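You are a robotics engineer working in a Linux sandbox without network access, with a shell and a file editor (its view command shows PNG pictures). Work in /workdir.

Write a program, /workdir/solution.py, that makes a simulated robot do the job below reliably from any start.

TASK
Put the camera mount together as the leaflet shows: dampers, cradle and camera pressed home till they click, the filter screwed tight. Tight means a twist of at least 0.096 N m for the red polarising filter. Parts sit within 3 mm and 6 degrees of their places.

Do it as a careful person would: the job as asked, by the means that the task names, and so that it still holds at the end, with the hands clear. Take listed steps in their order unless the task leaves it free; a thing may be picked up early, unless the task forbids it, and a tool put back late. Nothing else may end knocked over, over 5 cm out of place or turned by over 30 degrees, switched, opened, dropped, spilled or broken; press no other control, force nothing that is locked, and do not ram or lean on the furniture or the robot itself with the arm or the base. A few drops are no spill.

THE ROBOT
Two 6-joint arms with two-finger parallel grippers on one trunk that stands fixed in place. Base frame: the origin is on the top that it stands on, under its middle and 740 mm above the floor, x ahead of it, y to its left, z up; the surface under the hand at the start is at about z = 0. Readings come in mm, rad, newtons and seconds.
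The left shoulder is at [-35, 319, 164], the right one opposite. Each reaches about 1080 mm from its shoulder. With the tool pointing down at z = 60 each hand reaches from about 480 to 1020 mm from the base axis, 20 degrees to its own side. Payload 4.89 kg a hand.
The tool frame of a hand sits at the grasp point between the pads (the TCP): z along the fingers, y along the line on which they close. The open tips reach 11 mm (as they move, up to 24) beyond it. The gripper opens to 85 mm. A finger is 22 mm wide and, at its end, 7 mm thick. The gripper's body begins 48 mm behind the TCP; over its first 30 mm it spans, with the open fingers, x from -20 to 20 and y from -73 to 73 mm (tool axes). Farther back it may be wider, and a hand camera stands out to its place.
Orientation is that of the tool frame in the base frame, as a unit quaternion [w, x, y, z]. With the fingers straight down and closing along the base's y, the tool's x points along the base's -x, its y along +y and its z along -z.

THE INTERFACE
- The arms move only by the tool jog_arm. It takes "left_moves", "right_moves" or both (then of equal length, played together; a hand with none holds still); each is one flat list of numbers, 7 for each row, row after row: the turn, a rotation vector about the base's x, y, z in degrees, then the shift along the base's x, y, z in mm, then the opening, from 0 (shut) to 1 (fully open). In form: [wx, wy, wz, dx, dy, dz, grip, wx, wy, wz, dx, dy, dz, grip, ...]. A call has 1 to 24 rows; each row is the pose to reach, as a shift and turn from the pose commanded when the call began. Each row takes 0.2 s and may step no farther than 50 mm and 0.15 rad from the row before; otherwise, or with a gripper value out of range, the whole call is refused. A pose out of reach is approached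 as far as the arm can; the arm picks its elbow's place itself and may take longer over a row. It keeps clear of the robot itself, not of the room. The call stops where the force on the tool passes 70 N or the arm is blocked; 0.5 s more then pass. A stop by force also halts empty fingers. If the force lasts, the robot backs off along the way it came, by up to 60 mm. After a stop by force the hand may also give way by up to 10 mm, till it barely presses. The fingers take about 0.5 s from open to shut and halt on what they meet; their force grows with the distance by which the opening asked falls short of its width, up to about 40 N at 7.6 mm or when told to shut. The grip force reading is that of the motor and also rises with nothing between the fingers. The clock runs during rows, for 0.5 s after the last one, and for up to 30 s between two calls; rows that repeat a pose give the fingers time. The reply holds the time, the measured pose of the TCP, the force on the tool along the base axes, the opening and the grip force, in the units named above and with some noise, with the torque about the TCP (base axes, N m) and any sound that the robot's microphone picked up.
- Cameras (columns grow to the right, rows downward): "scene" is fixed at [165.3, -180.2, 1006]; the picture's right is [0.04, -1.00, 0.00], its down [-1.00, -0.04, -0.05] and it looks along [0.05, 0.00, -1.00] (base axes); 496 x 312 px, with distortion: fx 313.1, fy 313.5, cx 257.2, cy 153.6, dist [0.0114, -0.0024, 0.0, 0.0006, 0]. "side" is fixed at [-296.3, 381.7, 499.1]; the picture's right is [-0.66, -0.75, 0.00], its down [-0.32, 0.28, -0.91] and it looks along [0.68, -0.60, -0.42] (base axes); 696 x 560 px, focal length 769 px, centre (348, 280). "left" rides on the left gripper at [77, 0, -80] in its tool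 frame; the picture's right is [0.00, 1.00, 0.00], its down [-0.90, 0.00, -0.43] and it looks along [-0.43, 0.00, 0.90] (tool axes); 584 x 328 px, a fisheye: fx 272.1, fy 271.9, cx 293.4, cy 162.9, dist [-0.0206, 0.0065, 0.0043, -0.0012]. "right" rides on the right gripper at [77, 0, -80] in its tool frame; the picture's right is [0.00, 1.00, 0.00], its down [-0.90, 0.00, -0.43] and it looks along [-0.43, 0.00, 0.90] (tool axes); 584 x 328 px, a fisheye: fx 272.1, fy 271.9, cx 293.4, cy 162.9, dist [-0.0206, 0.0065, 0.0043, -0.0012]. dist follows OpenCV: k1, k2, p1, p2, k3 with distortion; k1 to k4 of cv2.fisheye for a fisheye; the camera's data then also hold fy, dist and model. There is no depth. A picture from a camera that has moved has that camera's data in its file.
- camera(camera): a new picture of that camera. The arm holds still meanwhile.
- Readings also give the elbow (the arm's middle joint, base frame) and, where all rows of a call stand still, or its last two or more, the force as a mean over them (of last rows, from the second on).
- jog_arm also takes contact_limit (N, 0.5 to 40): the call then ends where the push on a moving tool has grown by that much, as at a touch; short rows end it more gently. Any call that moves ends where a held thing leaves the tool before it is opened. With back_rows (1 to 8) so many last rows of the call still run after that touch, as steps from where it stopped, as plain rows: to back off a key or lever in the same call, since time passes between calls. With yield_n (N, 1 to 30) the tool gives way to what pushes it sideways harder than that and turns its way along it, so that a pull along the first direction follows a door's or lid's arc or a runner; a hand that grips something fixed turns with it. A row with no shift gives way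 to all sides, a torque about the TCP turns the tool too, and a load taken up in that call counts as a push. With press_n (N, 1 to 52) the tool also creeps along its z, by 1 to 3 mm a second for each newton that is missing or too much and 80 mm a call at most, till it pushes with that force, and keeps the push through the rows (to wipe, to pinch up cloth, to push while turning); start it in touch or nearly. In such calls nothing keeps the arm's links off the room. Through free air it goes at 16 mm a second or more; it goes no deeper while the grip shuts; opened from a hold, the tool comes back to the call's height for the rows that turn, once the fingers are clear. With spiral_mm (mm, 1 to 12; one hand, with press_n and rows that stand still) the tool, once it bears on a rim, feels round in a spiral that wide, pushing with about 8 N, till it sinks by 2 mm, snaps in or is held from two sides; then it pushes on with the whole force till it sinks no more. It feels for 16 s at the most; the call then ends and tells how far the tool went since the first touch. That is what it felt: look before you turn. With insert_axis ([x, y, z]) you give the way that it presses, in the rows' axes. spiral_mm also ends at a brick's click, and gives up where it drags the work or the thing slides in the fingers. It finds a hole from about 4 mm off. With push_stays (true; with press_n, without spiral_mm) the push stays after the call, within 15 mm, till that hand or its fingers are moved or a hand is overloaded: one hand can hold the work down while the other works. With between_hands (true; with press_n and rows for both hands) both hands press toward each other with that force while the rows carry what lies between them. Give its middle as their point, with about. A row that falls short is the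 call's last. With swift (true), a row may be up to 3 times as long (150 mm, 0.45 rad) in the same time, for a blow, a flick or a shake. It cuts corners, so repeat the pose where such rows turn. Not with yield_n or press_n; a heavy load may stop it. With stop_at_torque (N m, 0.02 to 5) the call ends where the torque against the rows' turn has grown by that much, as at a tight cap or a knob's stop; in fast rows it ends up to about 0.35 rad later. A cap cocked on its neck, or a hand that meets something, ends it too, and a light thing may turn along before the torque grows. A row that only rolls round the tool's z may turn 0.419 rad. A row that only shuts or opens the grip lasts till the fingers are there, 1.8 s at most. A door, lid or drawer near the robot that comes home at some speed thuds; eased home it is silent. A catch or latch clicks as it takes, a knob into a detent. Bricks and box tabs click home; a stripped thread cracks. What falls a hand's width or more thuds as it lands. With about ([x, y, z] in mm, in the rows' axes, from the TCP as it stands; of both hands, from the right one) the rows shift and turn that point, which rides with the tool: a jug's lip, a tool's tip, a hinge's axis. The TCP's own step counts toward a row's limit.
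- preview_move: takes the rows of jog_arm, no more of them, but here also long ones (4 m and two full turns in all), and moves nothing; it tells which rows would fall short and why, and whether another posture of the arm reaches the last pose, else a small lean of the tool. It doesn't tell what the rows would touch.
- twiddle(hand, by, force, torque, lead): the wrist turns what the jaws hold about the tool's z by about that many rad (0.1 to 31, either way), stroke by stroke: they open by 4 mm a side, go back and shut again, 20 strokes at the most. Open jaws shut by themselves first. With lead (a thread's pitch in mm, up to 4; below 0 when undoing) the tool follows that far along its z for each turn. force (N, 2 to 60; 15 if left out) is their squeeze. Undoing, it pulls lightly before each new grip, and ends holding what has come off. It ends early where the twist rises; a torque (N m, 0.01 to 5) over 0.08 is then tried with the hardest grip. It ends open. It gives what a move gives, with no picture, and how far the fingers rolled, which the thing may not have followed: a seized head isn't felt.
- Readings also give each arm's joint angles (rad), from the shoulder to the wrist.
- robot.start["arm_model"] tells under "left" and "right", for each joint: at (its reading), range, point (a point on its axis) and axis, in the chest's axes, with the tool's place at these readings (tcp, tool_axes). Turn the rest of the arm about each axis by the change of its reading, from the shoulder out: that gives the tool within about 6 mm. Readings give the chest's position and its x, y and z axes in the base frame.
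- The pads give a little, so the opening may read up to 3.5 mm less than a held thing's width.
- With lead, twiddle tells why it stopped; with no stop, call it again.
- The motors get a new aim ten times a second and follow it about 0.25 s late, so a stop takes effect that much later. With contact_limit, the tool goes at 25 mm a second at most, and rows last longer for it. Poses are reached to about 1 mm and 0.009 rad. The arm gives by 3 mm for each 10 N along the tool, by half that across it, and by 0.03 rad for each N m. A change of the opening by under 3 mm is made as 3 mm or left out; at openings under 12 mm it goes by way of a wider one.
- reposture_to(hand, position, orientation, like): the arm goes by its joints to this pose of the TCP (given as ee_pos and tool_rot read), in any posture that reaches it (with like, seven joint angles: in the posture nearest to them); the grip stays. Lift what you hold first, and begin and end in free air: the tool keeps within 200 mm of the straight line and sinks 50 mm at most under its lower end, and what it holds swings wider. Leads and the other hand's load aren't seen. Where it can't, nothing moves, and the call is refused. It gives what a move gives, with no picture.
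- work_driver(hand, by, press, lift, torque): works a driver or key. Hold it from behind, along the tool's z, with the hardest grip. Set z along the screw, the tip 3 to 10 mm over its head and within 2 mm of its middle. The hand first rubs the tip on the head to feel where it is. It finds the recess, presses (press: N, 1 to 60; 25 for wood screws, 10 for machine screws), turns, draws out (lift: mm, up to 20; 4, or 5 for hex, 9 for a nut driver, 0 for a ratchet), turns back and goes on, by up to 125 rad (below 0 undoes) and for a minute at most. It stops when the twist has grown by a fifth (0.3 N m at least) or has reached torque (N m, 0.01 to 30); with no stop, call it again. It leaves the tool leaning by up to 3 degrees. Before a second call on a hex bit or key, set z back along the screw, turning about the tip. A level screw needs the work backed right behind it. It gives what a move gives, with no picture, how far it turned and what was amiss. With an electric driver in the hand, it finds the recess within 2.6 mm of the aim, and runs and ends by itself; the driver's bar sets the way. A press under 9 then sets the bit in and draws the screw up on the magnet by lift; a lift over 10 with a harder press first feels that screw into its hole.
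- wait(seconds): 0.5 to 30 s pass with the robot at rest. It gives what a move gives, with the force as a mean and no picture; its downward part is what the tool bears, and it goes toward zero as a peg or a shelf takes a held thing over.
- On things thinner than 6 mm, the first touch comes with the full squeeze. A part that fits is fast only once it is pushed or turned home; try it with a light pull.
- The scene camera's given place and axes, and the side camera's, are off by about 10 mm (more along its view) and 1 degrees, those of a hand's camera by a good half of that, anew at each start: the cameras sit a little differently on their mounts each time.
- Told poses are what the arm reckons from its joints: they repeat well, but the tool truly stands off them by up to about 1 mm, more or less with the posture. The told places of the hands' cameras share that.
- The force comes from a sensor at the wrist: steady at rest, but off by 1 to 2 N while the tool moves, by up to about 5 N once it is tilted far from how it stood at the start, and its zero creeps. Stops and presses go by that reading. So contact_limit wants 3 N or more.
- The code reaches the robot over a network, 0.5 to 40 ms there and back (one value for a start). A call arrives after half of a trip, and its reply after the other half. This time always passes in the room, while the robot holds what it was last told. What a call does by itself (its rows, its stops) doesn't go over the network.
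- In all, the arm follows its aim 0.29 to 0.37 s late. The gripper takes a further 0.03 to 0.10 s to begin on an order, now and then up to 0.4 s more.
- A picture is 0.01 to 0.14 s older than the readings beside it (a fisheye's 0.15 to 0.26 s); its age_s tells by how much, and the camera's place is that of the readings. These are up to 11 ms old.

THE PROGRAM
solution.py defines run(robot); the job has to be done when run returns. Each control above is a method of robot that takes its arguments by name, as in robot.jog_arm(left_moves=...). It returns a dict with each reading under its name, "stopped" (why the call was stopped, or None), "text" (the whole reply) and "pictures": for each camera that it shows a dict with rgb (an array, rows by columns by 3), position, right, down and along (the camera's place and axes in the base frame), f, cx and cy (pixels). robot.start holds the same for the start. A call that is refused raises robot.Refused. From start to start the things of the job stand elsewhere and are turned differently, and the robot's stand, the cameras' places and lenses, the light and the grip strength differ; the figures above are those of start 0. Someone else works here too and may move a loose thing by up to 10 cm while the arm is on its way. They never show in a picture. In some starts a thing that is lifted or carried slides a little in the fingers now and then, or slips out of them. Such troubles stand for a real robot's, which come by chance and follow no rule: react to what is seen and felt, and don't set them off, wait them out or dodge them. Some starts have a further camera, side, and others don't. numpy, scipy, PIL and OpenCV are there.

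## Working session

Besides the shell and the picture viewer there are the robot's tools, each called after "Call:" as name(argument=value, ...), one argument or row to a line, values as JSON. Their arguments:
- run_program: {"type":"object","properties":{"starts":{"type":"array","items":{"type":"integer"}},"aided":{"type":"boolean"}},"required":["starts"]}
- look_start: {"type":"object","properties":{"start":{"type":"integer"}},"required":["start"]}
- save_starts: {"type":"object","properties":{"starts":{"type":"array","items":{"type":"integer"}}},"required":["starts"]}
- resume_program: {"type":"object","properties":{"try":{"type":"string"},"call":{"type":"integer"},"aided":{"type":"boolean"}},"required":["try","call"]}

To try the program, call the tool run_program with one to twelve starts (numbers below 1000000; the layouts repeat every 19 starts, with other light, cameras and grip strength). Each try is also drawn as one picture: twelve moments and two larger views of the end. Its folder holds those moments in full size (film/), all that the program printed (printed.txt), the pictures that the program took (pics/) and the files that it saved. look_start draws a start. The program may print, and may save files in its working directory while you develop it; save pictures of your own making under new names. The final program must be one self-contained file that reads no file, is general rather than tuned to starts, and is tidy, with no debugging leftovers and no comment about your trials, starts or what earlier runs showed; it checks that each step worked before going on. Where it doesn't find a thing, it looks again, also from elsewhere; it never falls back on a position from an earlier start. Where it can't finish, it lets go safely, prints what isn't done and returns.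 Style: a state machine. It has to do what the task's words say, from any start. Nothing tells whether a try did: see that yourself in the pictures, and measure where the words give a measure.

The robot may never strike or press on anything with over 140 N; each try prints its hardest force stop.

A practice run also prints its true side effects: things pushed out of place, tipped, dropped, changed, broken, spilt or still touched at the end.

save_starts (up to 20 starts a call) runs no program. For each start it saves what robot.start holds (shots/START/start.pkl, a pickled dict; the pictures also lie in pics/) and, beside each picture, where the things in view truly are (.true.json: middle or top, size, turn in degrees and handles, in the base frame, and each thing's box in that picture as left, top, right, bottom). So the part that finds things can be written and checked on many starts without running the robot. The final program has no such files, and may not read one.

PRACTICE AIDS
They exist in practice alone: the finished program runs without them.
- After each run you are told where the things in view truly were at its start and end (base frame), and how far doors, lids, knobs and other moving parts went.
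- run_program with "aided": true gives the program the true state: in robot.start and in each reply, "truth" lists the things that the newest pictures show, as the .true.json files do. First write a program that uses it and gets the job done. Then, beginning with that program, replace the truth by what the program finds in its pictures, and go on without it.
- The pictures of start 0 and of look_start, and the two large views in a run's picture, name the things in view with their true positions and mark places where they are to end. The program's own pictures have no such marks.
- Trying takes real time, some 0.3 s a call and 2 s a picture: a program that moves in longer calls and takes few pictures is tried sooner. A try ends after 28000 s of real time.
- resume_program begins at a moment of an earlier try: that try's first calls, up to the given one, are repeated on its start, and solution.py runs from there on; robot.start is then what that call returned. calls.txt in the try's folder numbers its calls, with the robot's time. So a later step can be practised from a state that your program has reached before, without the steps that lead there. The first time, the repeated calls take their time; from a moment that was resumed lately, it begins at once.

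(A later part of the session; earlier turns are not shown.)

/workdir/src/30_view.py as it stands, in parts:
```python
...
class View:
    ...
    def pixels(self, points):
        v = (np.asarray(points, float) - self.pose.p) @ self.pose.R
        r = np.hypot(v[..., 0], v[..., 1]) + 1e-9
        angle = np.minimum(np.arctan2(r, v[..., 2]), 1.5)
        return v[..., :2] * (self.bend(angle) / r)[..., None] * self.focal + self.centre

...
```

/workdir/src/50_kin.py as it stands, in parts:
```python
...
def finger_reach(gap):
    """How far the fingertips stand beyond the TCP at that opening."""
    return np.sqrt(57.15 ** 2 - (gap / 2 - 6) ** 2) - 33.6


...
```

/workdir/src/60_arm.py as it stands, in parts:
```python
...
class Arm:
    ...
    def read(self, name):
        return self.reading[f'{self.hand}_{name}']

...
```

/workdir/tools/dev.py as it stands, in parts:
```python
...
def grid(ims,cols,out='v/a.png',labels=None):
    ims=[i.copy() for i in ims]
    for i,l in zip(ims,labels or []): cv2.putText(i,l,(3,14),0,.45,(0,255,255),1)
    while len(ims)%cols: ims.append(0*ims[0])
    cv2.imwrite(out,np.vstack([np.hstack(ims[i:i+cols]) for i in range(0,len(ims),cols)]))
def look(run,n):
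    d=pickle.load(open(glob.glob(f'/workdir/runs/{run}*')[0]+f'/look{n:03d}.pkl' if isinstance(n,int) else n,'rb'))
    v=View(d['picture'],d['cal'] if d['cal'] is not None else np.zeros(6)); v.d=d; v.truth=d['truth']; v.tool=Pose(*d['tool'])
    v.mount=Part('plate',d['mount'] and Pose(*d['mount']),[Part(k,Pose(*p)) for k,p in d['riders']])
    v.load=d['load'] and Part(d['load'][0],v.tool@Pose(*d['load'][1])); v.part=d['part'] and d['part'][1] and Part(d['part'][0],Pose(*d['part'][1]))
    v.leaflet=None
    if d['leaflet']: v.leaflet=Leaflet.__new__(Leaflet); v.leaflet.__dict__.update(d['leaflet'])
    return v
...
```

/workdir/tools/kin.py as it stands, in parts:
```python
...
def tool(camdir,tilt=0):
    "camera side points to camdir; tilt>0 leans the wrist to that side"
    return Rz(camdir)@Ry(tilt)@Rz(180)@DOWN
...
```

```bash
cd /workdir && cat src/70_job.py; cat tools/build.sh tools/debug.py tools/dev.py
```

```text
# ---------------------------------------------------------------- the job

# Hand poses (TCP, camera side, tilt) from which the table and the leaflet are surveyed.
SURVEY = [((295, -170, 328), 180, -20), ((333, -92, 322), 110, 0), ((290, -182, 317), 20, -20),
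          ((334, -217, 315), 250, -5), ((296, -170, 205), 180, 28), ((375, -157, 175), 140, 0),
          ((300, -330, 220), 110, -5)]
CLOSER_LOOKS = [(x, y) for y in (-120, -280, 30, -430) for x in (280, 420, 140)]
SPOTS = [(x, y) for x in range(170, 411, 20) for y in range(-310, -29, 20)]
SNUG, TIGHT = .1, .14     # N m
MOST_TROUBLES, MOST_GRASPS = 14, 50

# A way to take a part: the tool's pose, the tilt with which to set it down, and what is to follow.
Grasp = namedtuple('Grasp', 'pose tilt purpose')


class Job:
    """A state machine: each state is a method that returns the next one."""

    def __init__(self, robot):
        self.robot = robot
        self.left, self.right = Arm(robot, 'left'), Arm(robot, 'right')
        self.arm = self.left
        self.leaflet, self.furniture = None, list(ROBOT_STAND)
        self.mount = Part('plate', None)
        self.loose = []
        self.part = self.grasp = self.seat = None
        self.troubles = self.grasps = self.pushes = 0

    def run(self):
        state = self.prepare
        while state:
            try:
                state = state()
            except (Trouble, self.robot.Refused) as trouble:
                print('Trouble:', trouble)
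                self.troubles += 1
                state = self.recover if self.troubles < MOST_TROUBLES else self.give_up

    # -- what is known

    @property
    def steps_left(self):
        return STEPS[len(self.mount.riders):]

    def room(self, without=None, arm=None):
        """What an arm has to keep clear of."""
        idle = self.right if (arm or self.arm) is self.left else self.left
        q = RIGHT_PARKED if idle is self.right else inverse('left', LEFT_ASIDE)
        balls = [(Pose(ball[:3]), (0, 0, 0), ball[3] + 20) for ball in idle.balls(q, 85)]
        x, y, z = SHOULDER * MIRROR[idle.hand]
        parts = [p for p in [self.mount, *self.loose] if p.pose and p is not without]
        return Room(self.leaflet, [*self.furniture, *balls, box(x, x, y, y, z + 10, 90)], parts)

    def missing(self, kind):
        if kind == 'plate':
            return self.mount.pose is None
        return not any(part.kind == kind for part in self.loose)

    def find_mount(self, views):
        """Finds the plate, or the top part that hides it."""
        top = self.mount.riders[-1].kind if len(self.mount.riders) > len(PINS) else 'plate'
        for find in search(views, self.leaflet, top, KINDS[top].seat)[:1]:
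            turns = (Pose([*find.pose.p[:2], 0], turn('z', find.pose.yaw + yaw)) for yaw in (0, 180))
            return max((fit(views, self.mount.outlines(), pose) for pose in turns), key=lambda f: f.evidence).pose
        return None

    def find_loose(self, views, kind):
        """The poses of the parts of that kind in the views, but for the mounted ones."""
        mounted = [m for m in self.mount.members() if m.kind == kind] if self.mount.pose else []
        finds = search(views, self.leaflet, kind, plate=self.mount.pose)
        return [f.pose for f in finds if all(apart(Part(kind, f.pose).middle, m.middle) > 13 for m in mounted)]

    def take_stock(self, views):
        """Adds the parts that the views show to those that are known."""
        self.mount.pose = self.mount.pose or self.find_mount(views)
        for kind in dict.fromkeys(kind for kind, _ in self.steps_left):
            for pose in self.find_loose(views, kind):
                known, part = [p for p in self.loose if p.kind == kind], Part(kind, pose)
                if len(known) < sum(k == kind for k, _ in self.steps_left) and all(
                        apart(p.middle, part.middle) > 15 for p in known):
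                    self.loose.append(part)

    # -- looking

    def view_of(self, target, side, nearest=165):
        """A picture of the target from a clear viewpoint, as near and as close to that side as may be."""
        room = self.room()
        options = sorted(itertools.product((0, 50, 120, 200), (0, -15, 15, -30, 30), range(-180, 180, 30)),
                         key=lambda o: o[0] / 50 + abs(o[1] + 3) / 15 + abs(o[2]) / 100)
        for farther, tilt, swing in options:
            if self.arm.travel(room, aimed(target, side + swing, tilt, nearest + farther)):
                return self.arm.look()
        return None

    def locate(self, part, side):
        """Looks at a part from close by, follows it if it has been moved, and notes its pose."""
        others = [p for p in self.loose if p.kind == part.kind and p is not part]
        misses = 0
        for _ in range(6):
            aim = part.middle
            view = self.view_of(aim, side + 70 * misses, (175 if part is self.mount else 165) + 40 * misses)
            if view is None:
                break
            if part is self.mount:
                found = fit([view], part.outlines(), part.pose)
                poses = [found.pose if found.score > .5 else self.find_mount([view])]
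            else:
                poses = self.find_loose([view], part.kind)
            seen = [Part(part.kind, pose) for pose in poses if pose]
            seen = [s for s in seen if apart(s.middle, aim) < min([130] + [apart(s.middle, p.middle) for p in others])]
            if seen:
                part.pose = min(seen, key=lambda s: apart(s.middle, aim)).pose
                if apart(part.middle, aim) < 20:
                    return view
            else:
                misses += 1
                if misses == 3:
                    break
        raise Trouble(f'the {part.kind} is not to be seen where it was')

    # -- planning

    def ways_to_take(self, part):
        """Groups of grasps, the most useful group first."""
        kind = KINDS[part.kind]
        if part.lying:
            stub, barrel = bearing(part.pose.R[:, 2]), part.pose([0, 0, 9])

            def grasp(side, tilt):
                beyond = (7.9 - 12 * abs(np.sin(np.radians(tilt)))) / np.cos(np.radians(tilt))
                return pinch(barrel, side, tilt, kind.width, min(beyond, 7), -1)

            for tilt in (20, 15, 10):
                yield [Grasp(grasp(stub, tilt), min(-45, tilt - 63), 'stand')]
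            for lean in (0, 10, 20):
                yield [Grasp(grasp(stub + yaw, tilt), tilt, 'move') for yaw in (0, 180) for tilt in {lean, -lean}]
        else:
            for lean in (0, 10, 20, 30):
                point = part.pose([0, 0, kind.tips + 11 * np.sin(np.radians(lean))])
                purpose = 'move' if lean or part is self.mount else 'mount'
                yield [Grasp(pinch(point, part.pose.yaw + yaw, tilt, kind.width, 0), tilt, purpose)
                       for yaw in kind.alike for tilt in {lean, -lean}]

    def above(self, part, grasp):
        """The pose from which the fingers go down round the part."""
        top = max(member.points()[:, 2].max() for member in part.members())
        return grasp.pose + (top + 12 - grasp.pose([0, 0, 23])[2]) * UP

    def best_grasp(self, arm, part, room):
        def merit(grasp):
            clear = arm.clearance_at(room, [grasp.pose, self.above(part, grasp)], KINDS[part.kind].opening)
            if clear < 0:
                return -np.inf
            roll = inverse(arm.hand, grasp.pose)[5]
            return min(clear, 12) - abs(roll - arm.joints[5]) - .5 * roll ** 2

        for group in self.ways_to_take(part):
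            best = max(group, key=merit)
            if merit(best) > -np.inf:
                return best if arm is self.left else best._replace(tilt=tilt_of(best.pose), purpose='move')
        return None

    def roomy(self, plate):
        """Whether the left hand can work all round a mount that stands there."""
        room = self.room(arm=self.left, without=self.mount)
        poses = [Pose(plate([0, 0, 100]), hand_axes(side)) for side in range(0, 360, 30)]
        poses += [Pose(plate([*pin, z]), hand_axes(plate.yaw + bearing(pin) + 180)) for pin in PINS for z in (70, 130)]
        return self.left.clearance_at(room, poses, 55, any_roll=True) > 3

    def places_to_put(self):
        """Tool poses that put the load down at a free spot, the nearest spots first; and how it will then lie."""
        arm, load, room = self.arm, self.arm.load, self.room()
        corners = np.vstack([hand_balls(KINDS[load.kind].width)[:4, :3], load.middle])
        here = arm.pose(load.middle)
        spots = sorted(SPOTS, key=lambda spot: apart(spot, here))
        for space, spot, swing in itertools.product((28, 16), spots, (0, 30, -30, 60, -60, 90, -90, 135, -135, 180)):
            axes = hand_axes(arm.side + swing, self.grasp.tilt)
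            body = np.vstack([piece for o in load.outlines() for piece in o.pieces] + [[0, 0, 0]])
            lowest = min((load.pose(body) @ axes.T)[:, 2].min(), (corners @ axes.T)[:, 2].min() - 7)
            put = Pose(np.r_[spot - (axes @ load.middle)[:2], -lowest], axes)
            lies = put @ load.pose
            after = Part(load.kind, Pose([*lies.p[:2], 0]) if self.grasp.purpose == 'stand' else lies)
            points = after.points()
            if room.clearance(np.c_[points, np.full(len(points), space)]) < 0:
                continue
            if arm.clearance_at(room, [put, put + 30 * UP], KINDS[load.kind].opening) < 3:
                continue
            if self.roomy(lies) if load.kind == 'plate' else self.handy(after, room):
                yield put, after.pose

    def handy(self, part, room):
        """Whether the left hand can go on with a part that lies so."""
        grasp = self.best_grasp(self.left, part, self.room(arm=self.left))
        return grasp is not None and grasp.purpose != 'move'

    def sweep(self, room, tool):
        """How far, up to half a turn, the hand can roll clockwise from that pose."""
        for angle in range(0, 181, 15):
            if self.arm.clearance_at(room, [Pose(tool.p, turn('z', -angle) @ tool.R)], KINDS['filter'].opening) < 0:
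                return angle - 15
        return 180

    def seats(self):
        """The poses on the mount that the load can be brought to, the best first."""
        name, offset = self.steps_left[0]
        kind, room, rated = KINDS[name], self.room(), []
        for yaw in kind.alike:
            seat = Pose([*offset, kind.seat], turn('z', yaw))
            tool = self.mount.pose @ seat @ self.arm.load.pose.inverse()
            if self.arm.clearance_at(room, [self.viewpoint(tool)], kind.width, self.arm.load) < 0:
                continue
            if self.arm.clearance_at(self.room(without=self.mount), [tool, tool + 40 * UP], kind.opening) < 0:
                continue
            merit = -abs(inverse('left', tool)[5] - self.arm.joints[5])
            if name == 'damper':
                merit += 20 * heading(tool.yaw) @ heading(bearing(self.mount.pose.p - tool.p))
            elif name == 'filter':
                merit += self.sweep(self.room(without=self.mount), tool)
            rated.append((merit, yaw, seat))
        return [seat for _, _, seat in sorted(rated, reverse=True)]

    def viewpoint(self, seated):
        """The pose from which the load and its seat are both in the picture."""
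        kind = KINDS[self.arm.load.kind]
        return seated + ((kind.lead + 10) * UP - kind.step_back * heading(seated.yaw))

    # -- actions that several states share

    def use(self, arm):
        """Gets the other arm out of the way, and this one ready."""
        if arm is self.arm:
            return
        if not self.arm.travel(self.room(), LEFT_ASIDE if self.arm is self.left else READY['right']):
            raise Trouble(f'the {self.arm.hand} arm finds no way back')
        self.arm = arm
        if arm is self.left:
            self.right.follow([RIGHT_UPRIGHT, RIGHT_PARKED])
        else:
            self.right.follow([RIGHT_UPRIGHT, inverse('right', READY['right'])])
            if arm.camera_error is None:
                self.overview()

    def overview(self):
        """Pictures of the whole table.  The first ones that an arm takes also calibrate its camera."""
        arm, room, views = self.arm, self.room(), []
        arm.grip(85)
        for position, side, tilt in SURVEY:
            shift = (60, -80, 0) if arm is self.right else np.zeros(3)
            if arm.travel(room, Pose(position, hand_axes(side + 25 * self.troubles * (not self.leaflet), tilt)) + shift):
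                views.append(arm.look())
        if len(views) < 4:
            raise Trouble('too few viewpoints are in reach')
        if arm.camera_error is None:
            error, points = calibrate(views)
            leaflet = self.leaflet or Leaflet(points)
            if len(points) < 60 or not leaflet.found:
                raise Trouble('the pictures show too little to calibrate the camera')
            arm.camera_error = error
            if not self.leaflet:
                self.leaflet = leaflet
                tray = find_tray(views, leaflet)
                self.furniture += [box(*tray, 26, 3)] if tray else []
                self.furniture.append(box(180, 700, (tray[2] if tray else 110) + 125, 700, 130, 10))
        return views

    def let_go(self, opening, rise):
        self.arm.load = None
        self.arm.grip(opening)
        self.arm.rise(rise)

    def load_pose(self, view):
        """Measures how the load sits in the fingers."""
        arm = self.arm
        found = fit([view], OUTLINES[arm.load.kind], arm.pose @ arm.load.pose, (4, 1, .5, 0, .01, .01), arm.pose.R)
        if found.score < .4:
            raise Trouble(f'the {arm.load.kind} does not sit in the fingers as it should')
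        return arm.pose.inverse() @ found.pose

    # -- states

    def prepare(self):
        self.left.line(Pose([*self.left.pose.p[:2], LEFT_ASIDE.p[2]], LEFT_ASIDE.R), 40)
        self.left.line(LEFT_ASIDE, 40)
        self.right.follow([RIGHT_UPRIGHT + [max(self.right.joints[0], -.3), 0, 0, 0, 0, 0], RIGHT_PARKED])
        return self.survey

    def survey(self):
        self.use(self.left)
        views = self.overview()
        self.mount.pose, self.loose = None, []
        self.take_stock(views)
        if not self.missing('plate'):
            self.locate(self.mount, self.arm.side)
        return self.choose

    def seek(self):
        """Goes over the table from nearer by for what the survey did not show."""
        for x, y in CLOSER_LOOKS:
            view = self.view_of(np.array([x, y, 0.]), 150 + 50 * self.troubles, 270)
            if view:
                self.take_stock([view])
            if not self.missing('plate') and not self.missing(self.steps_left[0][0]):
                return self.choose
        raise Trouble(f'the {"plate" if self.missing("plate") else self.steps_left[0][0]} is nowhere to be seen')

    def choose(self):
        if not self.steps_left:
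            return self.finish
        self.use(self.left)
        kind = self.steps_left[0][0]
        if self.missing('plate') or self.missing(kind):
            return self.seek
        if not self.roomy(self.mount.pose):
            self.part = self.mount
            return self.take

        def effort(part):
            grasp = self.best_grasp(self.left, part, self.room(without=part))
            rank = ('mount', 'stand', 'move').index(grasp.purpose) if grasp else 3
            return rank, apart(part.middle, self.mount.middle)

        self.part = min((part for part in self.loose if part.kind == kind), key=effort)
        return self.take

    def take(self):
        part, kind = self.part, KINDS[self.part.kind]
        self.grasps += 1
        if self.grasps > MOST_GRASPS:
            return self.give_up
        for arm in (self.left, self.right):
            grasp = self.best_grasp(arm, part, self.room(part, arm))
            if grasp or arm is self.left:
                self.use(arm)
                arm.grip(85)
                self.locate(part, grasp.pose.yaw if grasp else arm.side)
                grasp = self.best_grasp(arm, part, self.room(part))
            if grasp:
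                break
        else:
            raise Trouble(f'neither hand can get at the {part.kind}')
        arm.grip(kind.opening)
        if not arm.travel(self.room(), self.above(part, grasp)):
            raise Trouble(f'there is no clear way to the {part.kind}')
        arm.line(grasp.pose, 4, contact_limit=5)
        found = fit([arm.look()], part.outlines(), part.pose)
        if arm.pose.p[2] > grasp.pose.p[2] + 2.5 or found.score < .3 or apart(found.pose.p, part.pose.p) > 4:
            raise Trouble(f'the {part.kind} is not between the fingers')
        arm.grip(0)
        if not -6 < arm.read('finger_gap') - kind.width < 2:
            raise Trouble(f'the fingers did not close on the {part.kind} as they should')
        pose = part.pose if part.lying else Pose(part.pose.p, turn('z', grasp.pose.yaw))
        if part is self.mount:
            pose = part.pose
        held = Pose(arm.pose.p, grasp.pose.R).inverse() @ pose
        held.p[1] = 0
        self.grasp, self.pushes, arm.load = grasp, 0, Part(part.kind, held, part.riders)
        self.loose = [p for p in self.loose if p is not part]
        part.pose = None
        arm.rise(15)
        return self.align if grasp.purpose == 'mount' else self.set_down

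    def set_down(self):
        arm, part = self.arm, self.part
        for put, pose in itertools.islice(self.places_to_put(), 12):
            if arm.travel(self.room(), put + 14 * UP):
                break
        else:
            raise Trouble(f'there is no free spot for the {part.kind}')
        arm.line(put + -5 * UP, 1.5, contact_limit=3.5)
        if arm.pose.p[2] > put.p[2] + 7:
            raise Trouble(f'something is in the way under the {part.kind}')
        part.pose = pose
        if part is not self.mount:
            self.loose.append(part)
        self.let_go(KINDS[part.kind].opening, 15 + max(m.points()[:, 2].max() for m in part.members()))
        if part is self.mount:
            self.use(self.left)
            self.locate(self.mount, self.arm.side)
        return self.choose

    def align(self):
        """Brings the load over its seat, with both measured in one picture."""
        arm, kind = self.arm, KINDS[self.arm.load.kind]
        for self.seat in self.seats():
            if arm.travel(self.room(), self.viewpoint(self.mount.pose @ self.seat @ arm.load.pose.inverse())):
                break
        else:
            raise Trouble(f'there is no clear way to the seat of the {arm.load.kind}')
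        view = arm.look()
        found = fit([view], self.mount.outlines(), self.mount.pose, (3, 3, 0, 0, 0, .03), reaches=(3, 2, 1, 1))
        if found.score < .3:
            raise Trouble('the mount is not where it was')
        self.mount.pose = found.pose
        arm.load.pose = self.load_pose(view)
        self.seated = self.mount.pose @ self.seat @ arm.load.pose.inverse()
        arm.line(self.seated + (kind.lead + 10) * UP)
        arm.settle(self.seated + (kind.lead + 3) * UP, .25)
        return self.screw if arm.load.kind == 'filter' else self.press

    def press(self):
        arm, name = self.arm, self.arm.load.kind
        kind = KINDS[name]
        self.pushes += 1
        arm.line(arm.pose + -(kind.lead + 5 + .35 * kind.push) * UP, 1, contact_limit=kind.push)
        if clicked(arm.reading):
            self.mount.riders.append(Part(name, self.seat))
            self.let_go(kind.opening, kind.size[2] - kind.tips + 12)
            return self.inspect
        if self.pushes < 3:
            arm.rise(kind.lead + 10)
            return self.align
        raise Trouble(f'the {name} does not go home')

    def inspect(self):
        """Checks that the part mounted last sits in its place, and where the mount now stands."""
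        self.arm.grip(85)
        view = self.locate(self.mount, self.arm.side)
        rider = self.mount.members()[-1]
        found = fit([view], OUTLINES[rider.kind], rider.pose)
        if found.score < .35 or apart(found.pose.p, rider.pose.p) > 3:
            self.mount.riders.pop()
            raise Trouble(f'the {rider.kind} is not in its place')
        return self.choose

    def screw(self):
        arm, kind = self.arm, KINDS['filter']
        axis = self.mount.pose.p
        arm.line(arm.pose + -(kind.lead + 6) * UP, 1, contact_limit=4)
        start, room = arm.pose, self.room(without=self.mount)
        stroke, turned, snug = self.sweep(room, start), 0., False
        for _ in range(20):
            angle, step = (min(stroke, 46), 2) if snug else (stroke, 8)
            before = arm.pose
            poses = [Pose(before.p, turn('z', -a) @ before.R) for a in np.r_[step:angle:step, angle]]
            stopped = arm.play(poses, press_n=kind.push, stop_at_torque=TIGHT if snug else SNUG,
                               about=[*(axis - before.p)[:2].tolist(), 0.])
            turned += np.degrees(angle_between(before, arm.pose))
            if stopped and snug:
                self.mount.riders.append(Part('filter', self.seat))
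                self.let_go(kind.opening, 30)
                return self.inspect
            snug = stopped
            load, arm.load = arm.load, None
            height = arm.pose.p[2]
            arm.grip(kind.opening)
            arm.line(Pose([*arm.pose.p[:2], height], turn('z', (start.yaw - arm.side) % 360 / 2) @ arm.pose.R))
            arm.settle(Pose([*axis[:2], height], start.R), .4)
            arm.grip(0)
            arm.load = load
        raise Trouble('the filter does not come tight')

    def recover(self):
        """Gets the hand empty and clear, and starts anew from a survey."""
        arm = self.arm
        if arm.load:
            arm.rise(20)
            self.set_down()
        else:
            self.let_go(max(arm.opening, arm.read('finger_gap') + 20) if arm.opening < 60 else arm.opening, 50)
        return self.survey

    def finish(self):
        self.arm.travel(self.room(), READY['left'])
        print('The camera mount is put together.')

    def give_up(self):
        print('Not done:', ', '.join(kind for kind, _ in self.steps_left))


def tilt_of(tool):
    return np.degrees(np.arctan2(-tool.R[2, 0], -tool.R[2, 2]))


def clicked(reading):
    return any(line.startswith('heard') and ('snap' in line or 'click' in line) for line in reading['text'].split('\n'))


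def run(robot):
    Job(robot).run()
#!/bin/bash
cd /workdir; cat src/[0-9]*.py > solution.py
if [ "$1" != final ]; then echo "STATES='prepare survey seek choose take set_down align press push_home inspect screw unscrew recover finish give_up'.split(); STATES=[s for s in STATES if hasattr(Job,s)]" >> solution.py; cat tools/debug.py >> solution.py; fi
python -m pyflakes solution.py 2>/dev/null | head; python -c "import ast;ast.parse(open('solution.py').read())"; wc -l solution.py


# ======== development hooks (not part of the final program)
import pickle as _pk, time as _tm, traceback as _tb, sys as _sys
_LOG = open('log.txt', 'w'); _N = [0]; _JOB = [None]; _STATE = ['']
def _log(*a):
    print(*a, file=_LOG); _LOG.flush()
def _r(v, n=1): return np.round(np.asarray(v, float), n).tolist()
_play = Arm.play
def _play2(self, poses, **o):
    try: return _play(self, poses, **o)
    finally:
        _N[0] += 1; l = self.reading
        ex = [s[:150] for s in l['text'].split('\n') if not s.startswith(('left_', 'right_', 'chest', 't:', 'left joints', 'right joints'))]
        if o or ex or self.opening == 0 and len(poses) == 4 and not self.load:
            _log(f'   #{_N[0]} t{l["t"]}', self.hand[0], {k: v for k, v in o.items() if k != 'about'}, self.read('ee_pos'), round(self.side), 'aim', _r(poses[-1].p), 'F', self.read('contact_force'), 'Mz', self.read('moment')[2], 'gap', self.read('finger_gap'), self.read('grip_force'), ex or '')
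Arm.play = _play2
_look = Arm.look
def _look2(self):
    r = self.robot.camera(camera=self.hand); _N[0] += 1; p = r['pictures'][self.hand]; j = _JOB[0]
    def pp(x): return None if x is None else (x.p, x.R)
    _pk.dump(dict(picture=p, cal=self.camera_error, truth=r.get('truth'), tool=pp(self.pose), hand=self.hand, state=_STATE[0], t=self.reading['t'],
                  load=self.load and (self.load.kind, pp(self.load.pose)), mount=pp(j.mount.pose), riders=[(x.kind, pp(x.pose)) for x in j.mount.riders],
                  part=j.part and (j.part.kind, pp(j.part.pose)), leaflet=j.leaflet and j.leaflet.__dict__), open(f'look{_N[0]:03d}.pkl', 'wb'))
    _log(f'   #{_N[0]} look', self.hand[0], _r(self.pose.p, 0), round(self.side), round(tilt_of(self.pose)))
    return View(p, np.zeros(6) if self.camera_error is None else self.camera_error)
Arm.look = _look2
_fit = fit
def fit(views, outlines, start, *a, **k):
    f = _fit(views, outlines, start, *a, **k); who = _sys._getframe(1).f_code.co_name
    if who not in ('<genexpr>', 'search'):
        d = f.pose.p - start.p; w = Rotation.from_matrix(f.pose.R @ start.R.T).as_rotvec(degrees=True)
        if len(a) > 1: d, w = a[1].T @ d, a[1].T @ w
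        _log(f'      fit {who}/{outlines[0].channel}', _r(f.pose.p), 'd', _r(d), 'w', _r(w), f'score {f.score:.2f} shown {f.shown:.2f}')
    return f
def _wrap(name):
    f = getattr(Job, name)
    def g(self):
        _STATE[0] = name; _log(f'{name} {self.part.kind if self.part else ""} t{self.arm.reading["t"]} cpu{_tm.process_time():.0f}')
        try: r = f(self)
        except Exception as e:
            _log('  !!', repr(e))
            if not isinstance(e, Trouble): _log(_tb.format_exc())
            raise
        if name == 'survey': _log('   cal', _r(self.left.camera_error, 3), [(p.kind[:3], _r(p.middle[:2], 0), 'L' * int(p.lying)) for p in [self.mount] + self.loose if p.pose])
        if name == 'take' and self.grasp: _log('   grasp', self.arm.hand, self.grasp.purpose, round(tilt_of(self.grasp.pose)), self.grasp.tilt)
        return r
    setattr(Job, name, g)
for _n in STATES: _wrap(_n)
def run(robot):
    _JOB[0] = Job(robot); _JOB[0].run(); print('grasps', _JOB[0].grasps, 'calls', _N[0])
import glob,pickle,json,sys,os,time
for _f in sorted(glob.glob('/workdir/src/[0-9]*.py')): exec(compile(open(_f).read(),_f,'exec'))
CALS=pickle.load(open('/workdir/v/cals.pkl','rb'))
def load(f,cal=None):
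    p,last,truth=pickle.load(open(f,'rb'))
    if cal is None: cal=CALS.get(os.path.dirname(f),CALS['runs/005_start10'])
    v=View(p,cal); v.last=last; v.truth=truth; v.name=f; return v
def tcp(last,h='left'):
    q=last[h+'_tool_rot']; return Pose(last[h+'_ee_pos'],Rotation.from_quat([q[1],q[2],q[3],q[0]]).as_matrix())
def truepose(t):
    k=t['name'].split()[-1]; c=np.array(t['centre'])
    if k=='damper' and t['tilt']>45:
        R=turn('z',t['yaw']+180)@turn('y',90); return k,Pose(np.r_[c[:2],8.5]-13*R[:,2],R)
    return k,Pose([c[0],c[1],t['foot_top_z'][0]],turn('z',t['yaw']))
def overlay(v,items,size=110,sc=3,centre=None):
    im=cv2.resize((255*(v.rgb[...,::-1]/255.)**.8).astype(np.uint8),None,fx=sc,fy=sc,interpolation=cv2.INTER_CUBIC)
    for kind,pose in items:
        for o in OUTLINES[kind]:
            e,_=find_edges(v,o,pose,1)
            if not len(e.points): continue
            for a,b,w in zip(v.pixels(pose(e.points)),v.pixels(e.found),e.weight):
                cv2.circle(im,tuple(((a+.5)*sc-.5).round().astype(int)),1,(0,255,0),-1)
                if w>.3: cv2.circle(im,tuple(((b+.5)*sc-.5).round().astype(int)),0,(255,0,255),-1)
    if size is None: return im
    c=v.pixels(items[0][1]([0,0,12]) if centre is None else centre)*sc
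    return cv2.getRectSubPix(im,(size*sc,size*sc),(float(round(c[0])),float(round(c[1]))))
def grid(ims,cols,out='v/a.png',labels=None):
    ims=[i.copy() for i in ims]
    for i,l in zip(ims,labels or []): cv2.putText(i,l,(3,14),0,.45,(0,255,255),1)
    while len(ims)%cols: ims.append(0*ims[0])
    cv2.imwrite(out,np.vstack([np.hstack(ims[i:i+cols]) for i in range(0,len(ims),cols)]))
def look(run,n):
    d=pickle.load(open(glob.glob(f'/workdir/runs/{run}*')[0]+f'/look{n:03d}.pkl' if isinstance(n,int) else n,'rb'))
    v=View(d['picture'],d['cal'] if d['cal'] is not None else np.zeros(6)); v.d=d; v.truth=d['truth']; v.tool=Pose(*d['tool'])
    v.mount=Part('plate',d['mount'] and Pose(*d['mount']),[Part(k,Pose(*p)) for k,p in d['riders']])
    v.load=d['load'] and Part(d['load'][0],v.tool@Pose(*d['load'][1])); v.part=d['part'] and d['part'][1] and Part(d['part'][0],Pose(*d['part'][1]))
    v.leaflet=None
    if d['leaflet']: v.leaflet=Leaflet.__new__(Leaflet); v.leaflet.__dict__.update(d['leaflet'])
    return v
def draw(v,parts,box=(152,432,90,328),sc=2,mask=True):
    im=cv2.resize((255*(v.rgb[...,::-1]/255.)**.7).astype(np.uint8),None,fx=sc,fy=sc,interpolation=cv2.INTER_CUBIC)
    if mask: cv2.drawContours(im,cv2.findContours(cv2.resize(v.fingers,None,fx=sc,fy=sc,interpolation=0),cv2.RETR_LIST,cv2.CHAIN_APPROX_NONE)[0],-1,(0,200,255),1)
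    for p in parts:
        if not p or not p.pose: continue
        for o in p.outlines():
            e,_=find_edges(v,o,p.pose,1)
            if not len(e.points): continue
            for a,b,w in zip(v.pixels(p.pose(e.points)),v.pixels(e.found),e.weight):
                cv2.circle(im,tuple(((a+.5)*sc-.5).round().astype(int)),1,(0,255,0) if w>.5 else (0,0,255),-1)
    return im[int(box[2]*sc):int(box[3]*sc),int(box[0]*sc):int(box[1]*sc)]
```

```bash
cd /workdir && ls runs/015*/ | head -40 | tr '\n' ' '; sed -n 1,120p runs/015*/log.txt | cut -c1-190
```

```text
calls.txt film film.png log.txt look008.pkl look011.pkl look014.pkl look018.pkl look021.pkl look024.pkl look027.pkl look030.pkl look034.pkl look039.pkl look050.pkl look055.pkl look060.pkl look072.pkl look076.pkl look081.pkl look092.pkl look097.pkl look102.pkl look112.pkl look115.pkl look118.pkl look122.pkl look126.pkl look129.pkl look132.pkl look135.pkl look139.pkl look144.pkl look149.pkl look159.pkl look162.pkl look165.pkl look169.pkl look172.pkl look175.pkl prepare  t0.0 cpu0
survey  t4.2 cpu0
   #8 look l [295.0, -170.0, 328.0] 180 -20
   #11 look l [333.0, -92.0, 322.0] 110 0
   #14 look l [290.0, -182.0, 317.0] 20 -20
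   #18 look l [334.0, -217.0, 314.0] -110 -5
   #21 look l [296.0, -171.0, 205.0] 180 28
   #24 look l [375.0, -157.0, 175.0] 140 0
   #27 look l [300.0, -330.0, 220.0] 110 -5
   #30 look l [361.0, -114.0, 84.0] 110 0
      fit locate/light [361.0, -112.4, 0.0] d [1.0, 0.6, 0.0] w [0.0, 0.0, 0.2] score 0.67 shown 1.00
   cal [-0.351, -4.552, -9.757, -0.003, -0.005, 0.005] [('pla', [361.0, -112.0], ''), ('dam', [420.0, 22.0], 'L'), ('dam', [152.0, 11.0], 'L'), ('dam', [484.0, -305.0], 'L'), ('dam', [361.0,
choose  t56.1 cpu7
take damper t56.1 cpu7
   #34 look l [362.0, 16.0, 77.0] 91 0
   #38 t67.7 l {'contact_limit': 5} [362.7, 30.3, 26.5] 95 aim [362.5, 29.8, 26.3] F [0.3, 1.2, 0.4] Mz -0.01 gap 35.8 0.0 
   #39 look l [363.0, 30.0, 26.0] 95 20
      fit take/blue [364.0, 14.3, 8.4] d [0.1, 1.1, 0.0] w [0.0, -0.0, -0.7] score 0.55 shown 0.93
   #40 t69.5 l {} [362.7, 30.3, 26.5] 95 aim [362.7, 30.3, 26.5] F [0.5, 1.6, 0.2] Mz -0.01 gap 12.5 40.0 
   grasp left stand 20 -45
set_down damper t71.0 cpu7
   #44 t78.8 l {'contact_limit': 3.5} [411.6, -43.2, 26.3] 95 aim [411.2, -43.5, 21.3] F [-0.7, -0.7, 2.0] Mz -0.05 gap 12.5 39.3 ["stopped in row 13 (left hand): the force on the tool chang
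choose damper t82.2 cpu7
take damper t82.2 cpu7
   #50 look l [413.0, -40.0, 79.0] 120 0
   #54 t95.0 l {'contact_limit': 5} [411.5, -35.8, 28.0] 121 aim [411.3, -35.9, 28.0] F [0.4, 0.2, 0.2] Mz 0.01 gap 35.8 0.0 
   #55 look l [412.0, -36.0, 28.0] 121 0
      fit take/blue [411.9, -36.2, 0.0] d [0.6, -0.2, 0.0] w [0.0, 0.0, 0.5] score 0.57 shown 0.61
   #56 t97.0 l {} [411.4, -35.8, 28.9] 121 aim [411.5, -35.8, 28.0] F [-0.3, 0.4, 0.2] Mz 0.01 gap 16.6 40.0 
   grasp left mount 0 0
align damper t98.3 cpu8
   #60 look l [402.0, -133.0, 55.0] 156 0
      fit align/light [361.6, -112.0, 0.0] d [0.6, 0.4, 0.0] w [0.0, 0.0, -0.0] score 0.55 shown 0.89
      fit load_pose/blue [403.4, -132.7, 26.0] d [-1.0, 0.8, -0.0] w [-0.0, 0.0, 0.0] score 0.64 shown 0.21
press damper t108.1 cpu8
   #66 t113.4 l {'contact_limit': 25} [401.3, -133.6, 36.3] 156 aim [401.2, -133.1, 27.2] F [-4.3, 4.9, 21.1] Mz 0.0 gap 16.6 39.8 ['heard: snap']
inspect damper t117.7 cpu8
   #72 look l [363.0, -113.0, 84.0] 156 0
      fit locate/light [361.6, -111.8, 0.0] d [0.0, 0.2, 0.0] w [0.0, 0.0, -0.4] score 0.53 shown 1.00
      fit inspect/blue [401.9, -132.4, 9.0] d [-0.8, 0.2, 0.0] w [0.0, 0.0, -13.1] score 0.77 shown 1.00
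choose damper t122.2 cpu8
take damper t122.2 cpu8
   #76 look l [425.0, 24.0, 77.0] -158 0
   #80 t134.4 l {'contact_limit': 5} [414.3, 20.4, 26.5] -158 aim [414.4, 20.5, 26.3] F [-0.8, 0.4, 0.6] Mz -0.02 gap 36.5 0.0 
   #81 look l [414.0, 20.0, 26.0] -158 20
      fit take/blue [428.1, 25.4, 8.4] d [-1.7, -1.3, 0.0] w [0.0, 0.0, -2.4] score 0.55 shown 0.30
   #82 t136.1 l {} [414.3, 20.4, 26.5] -158 aim [414.3, 20.4, 26.5] F [-0.9, 0.2, 0.7] Mz -0.01 gap 12.5 39.9 
   grasp left stand 20 -45
set_down damper t137.6 cpu8
   #86 t145.7 l {'contact_limit': 3.5} [418.5, -19.4, 25.0] -128 aim [418.5, -19.2, 21.0] F [1.7, 0.8, 1.4] Mz -0.02 gap 12.5 39.7 ["stopped in row 12 (left hand): the force on the tool chan
choose damper t149.1 cpu8
take damper t149.1 cpu8
   #92 look l [418.0, -25.0, 79.0] -165 0
   #96 t162.3 l {'contact_limit': 5} [413.2, -23.6, 28.0] -175 aim [413.2, -24.7, 28.0] F [0.0, 0.2, 0.5] Mz 0.01 gap 35.5 0.0 
   #97 look l [413.0, -24.0, 28.0] -175 0
      fit take/blue [413.6, -24.5, 0.0] d [0.5, 0.2, 0.0] w [0.0, 0.0, 7.1] score 0.81 shown 1.00
   #98 t164.1 l {} [413.2, -24.5, 28.3] -175 aim [413.2, -23.6, 28.0] F [-0.3, 0.2, 0.4] Mz 0.01 gap 16.6 39.9 
   grasp left mount 0 0
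align damper t165.6 cpu9
   #102 look l [369.0, -157.0, 54.0] 96 0
      fit align/light [362.0, -113.0, 0.0] d [0.4, -1.2, 0.0] w [0.0, 0.0, 0.1] score 0.54 shown 0.89
      fit load_pose/blue [369.0, -157.2, 25.7] d [0.0, 0.0, 0.0] w [0.0, 0.0, 0.0] score 0.00 shown 0.00
  !! Trouble('the damper does not sit in the fingers as it should')
recover damper t170.5 cpu9
set_down damper t172.0 cpu9
   #106 t178.5 l {'contact_limit': 3.5} [310.5, -170.3, 26.4] 126 aim [310.0, -170.0, 23.3] F [-0.2, 0.2, 1.0] Mz 0.02 gap 16.3 39.3 ["stopped in row 13 (left hand): the force on the tool ch
survey damper t181.9 cpu9
   #112 look l [295.0, -171.0, 328.0] 180 -20
   #115 look l [333.0, -92.0, 322.0] 110 0
   #118 look l [290.0, -182.0, 317.0] 20 -20
   #122 look l [334.0, -217.0, 315.0] -110 -5
   #126 look l [296.0, -170.0, 206.0] -180 28
   #129 look l [375.0, -157.0, 175.0] 140 0
   #132 look l [301.0, -330.0, 220.0] 110 -5
   #135 look l [362.0, -115.0, 85.0] 110 0
      fit locate/light [361.6, -112.4, 0.0] d [1.2, 0.3, 0.0] w [0.0, 0.0, -0.1] score 0.68 shown 1.00
   cal [-0.351, -4.552, -9.757, -0.003, -0.005, 0.005] [('pla', [362.0, -112.0], ''), ('dam', [153.0, 10.0], ''), ('dam', [311.0, -170.0], ''), ('dam', [484.0, -305.0], 'L'), ('cra', [374.0,
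choose damper t227.3 cpu14
take damper t227.3 cpu14
   #139 look l [308.0, -176.0, 79.0] 68 0
   #143 t239.5 l {'contact_limit': 5} [311.4, -169.8, 27.7] 67 aim [311.9, -169.9, 28.0] F [0.0, 0.4, 0.8] Mz 0.01 gap 36.5 0.0 
   #144 look l [311.0, -170.0, 28.0] 67 0
      fit take/blue [312.1, -169.7, 0.0] d [0.1, 0.2, 0.0] w [0.0, 0.0, 0.5] score 0.53 shown 0.81
   #145 t241.2 l {} [311.3, -169.9, 28.0] 67 aim [311.4, -169.8, 27.7] F [0.2, 0.3, 0.5] Mz 0.01 gap 16.6 39.9 
   grasp left mount 0 0
align damper t242.6 cpu14
   #149 look l [369.0, -158.0, 54.0] 96 0
      fit align/light [362.1, -113.0, 0.0] d [0.6, -0.6, 0.0] w [0.0, 0.0, -0.0] score 0.55 shown 0.90
      fit load_pose/blue [368.6, -157.8, 26.3] d [0.0, 0.0, 0.0] w [0.0, 0.0, 0.0] score 0.00 shown 0.00
  !! Trouble('the damper does not sit in the fingers as it should')
recover damper t245.6 cpu14
set_down damper t247.2 cpu14
   #153 t253.5 l {'contact_limit': 3.5} [309.9, -170.4, 26.8] 96 aim [310.0, -170.2, 23.0] F [0.0, 0.4, 1.0] Mz 0.01 gap 16.6 38.7 ["stopped in row 13 (left hand): the force on the tool chan
survey damper t256.9 cpu15
   #159 look l [295.0, -170.0, 328.0] 180 -20
   #162 look l [333.0, -92.0, 322.0] 110 0
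   #165 look l [289.0, -182.0, 317.0] 20 -20
   #169 look l [333.0, -217.0, 316.0] -110 -5
   #172 look l [296.0, -170.0, 204.0] -180 28
   #175 look l [376.0, -158.0, 175.0] 140 0
   #178 look l [300.0, -330.0, 220.0] 110 -5
   #181 look l [361.0, -114.0, 84.0] 110 0
      fit locate/light [361.8, -112.5, 0.0] d [1.3, 0.3, 0.0] w [0.0, 0.0, -0.1] score 0.69 shown 1.00
   cal [-0.351, -4.552, -9.757, -0.003, -0.005, 0.005] [('pla', [362.0, -112.0], ''), ('dam', [154.0, 10.0], ''), ('dam', [311.0, -171.0], ''), ('dam', [484.0, -305.0], 'L'), ('cra', [373.0,
choose damper t301.9 cpu20
take damper t301.9 cpu20
   #185 look l [310.0, -177.0, 80.0] 81 0
   #189 t313.8 l {'contact_limit': 5} [311.2, -170.6, 28.0] 75 aim [311.0, -170.5, 28.0] F [-0.5, 0.0, 0.2] Mz 0.01 gap 36.5 0.1 
   #190 look l [311.0, -171.0, 28.0] 75 0
      fit take/blue [311.5, -169.5, 0.0] d [0.6, 1.0, 0.0] w [0.0, 0.0, 10.6] score 0.68 shown 0.45
   #191 t315.6 l {} [311.2, -170.6, 28.0] 75 aim [311.2, -170.6, 28.0] F [-0.2, 0.4, 0.0] Mz 0.02 gap 16.6 39.8 
   grasp left mount 0 0
align damper t317.1 cpu20
   #195 look l [369.0, -158.0, 54.0] 96 0
      fit align/light [362.0, -113.1, 0.0] d [0.2, -0.6, 0.0] w [0.0, 0.0, -0.0] score 0.55 shown 0.89
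      fit load_pose/blue [369.0, -158.1, 26.1] d [0.0, 0.0, 0.0] w [0.0, 0.0, 0.0] score 0.00 shown 0.00
  !! Trouble('the damper does not sit in the fingers as it should')
recover damper t319.9 cpu20
set_down damper t321.5 cpu20
   #199 t327.9 l {'contact_limit': 3.5} [310.2, -170.1, 26.4] 126 aim [310.0, -170.0, 23.0] F [-0.2, 0.1, 1.1] Mz 0.01 gap 16.6 39.3 ["stopped in row 13 (left hand): the force on the tool ch
```

```bash
cd /workdir && cat > /tmp/a.py <<'E'
exec(open('tools/dev.py').read())
ims=[]
for n,gap in ((30,85),(55,36),(60,16.6),(102,16.6)):
    v=look('015',n)
    im=cv2.resize((255*(v.rgb[...,::-1]/255.)**.45).astype(np.uint8),None,fx=1.5,fy=1.5,interpolation=cv2.INTER_CUBIC)
    tip=finger_reach(gap)
    for s in(-1,1):
        for pts,col in (([(x,s*(gap/2+y),tip-z) for x in(-11,11) for y in(0,7) for z in(0,38)],(0,255,0)),([(x,s*(gap/2+y),tip-z) for x in(-14,14) for y,z in((7,19),(12,24),(25,55),(0,45))],(0,200,255))):
            uv=v.pixels(v.tool(pts))*1.5
            cv2.polylines(im,[cv2.convexHull(uv.astype(np.int32))],True,col,1)
    ims.append(im)
grid(ims,2)
E
python /tmp/a.py
```

```text
(no output)
```

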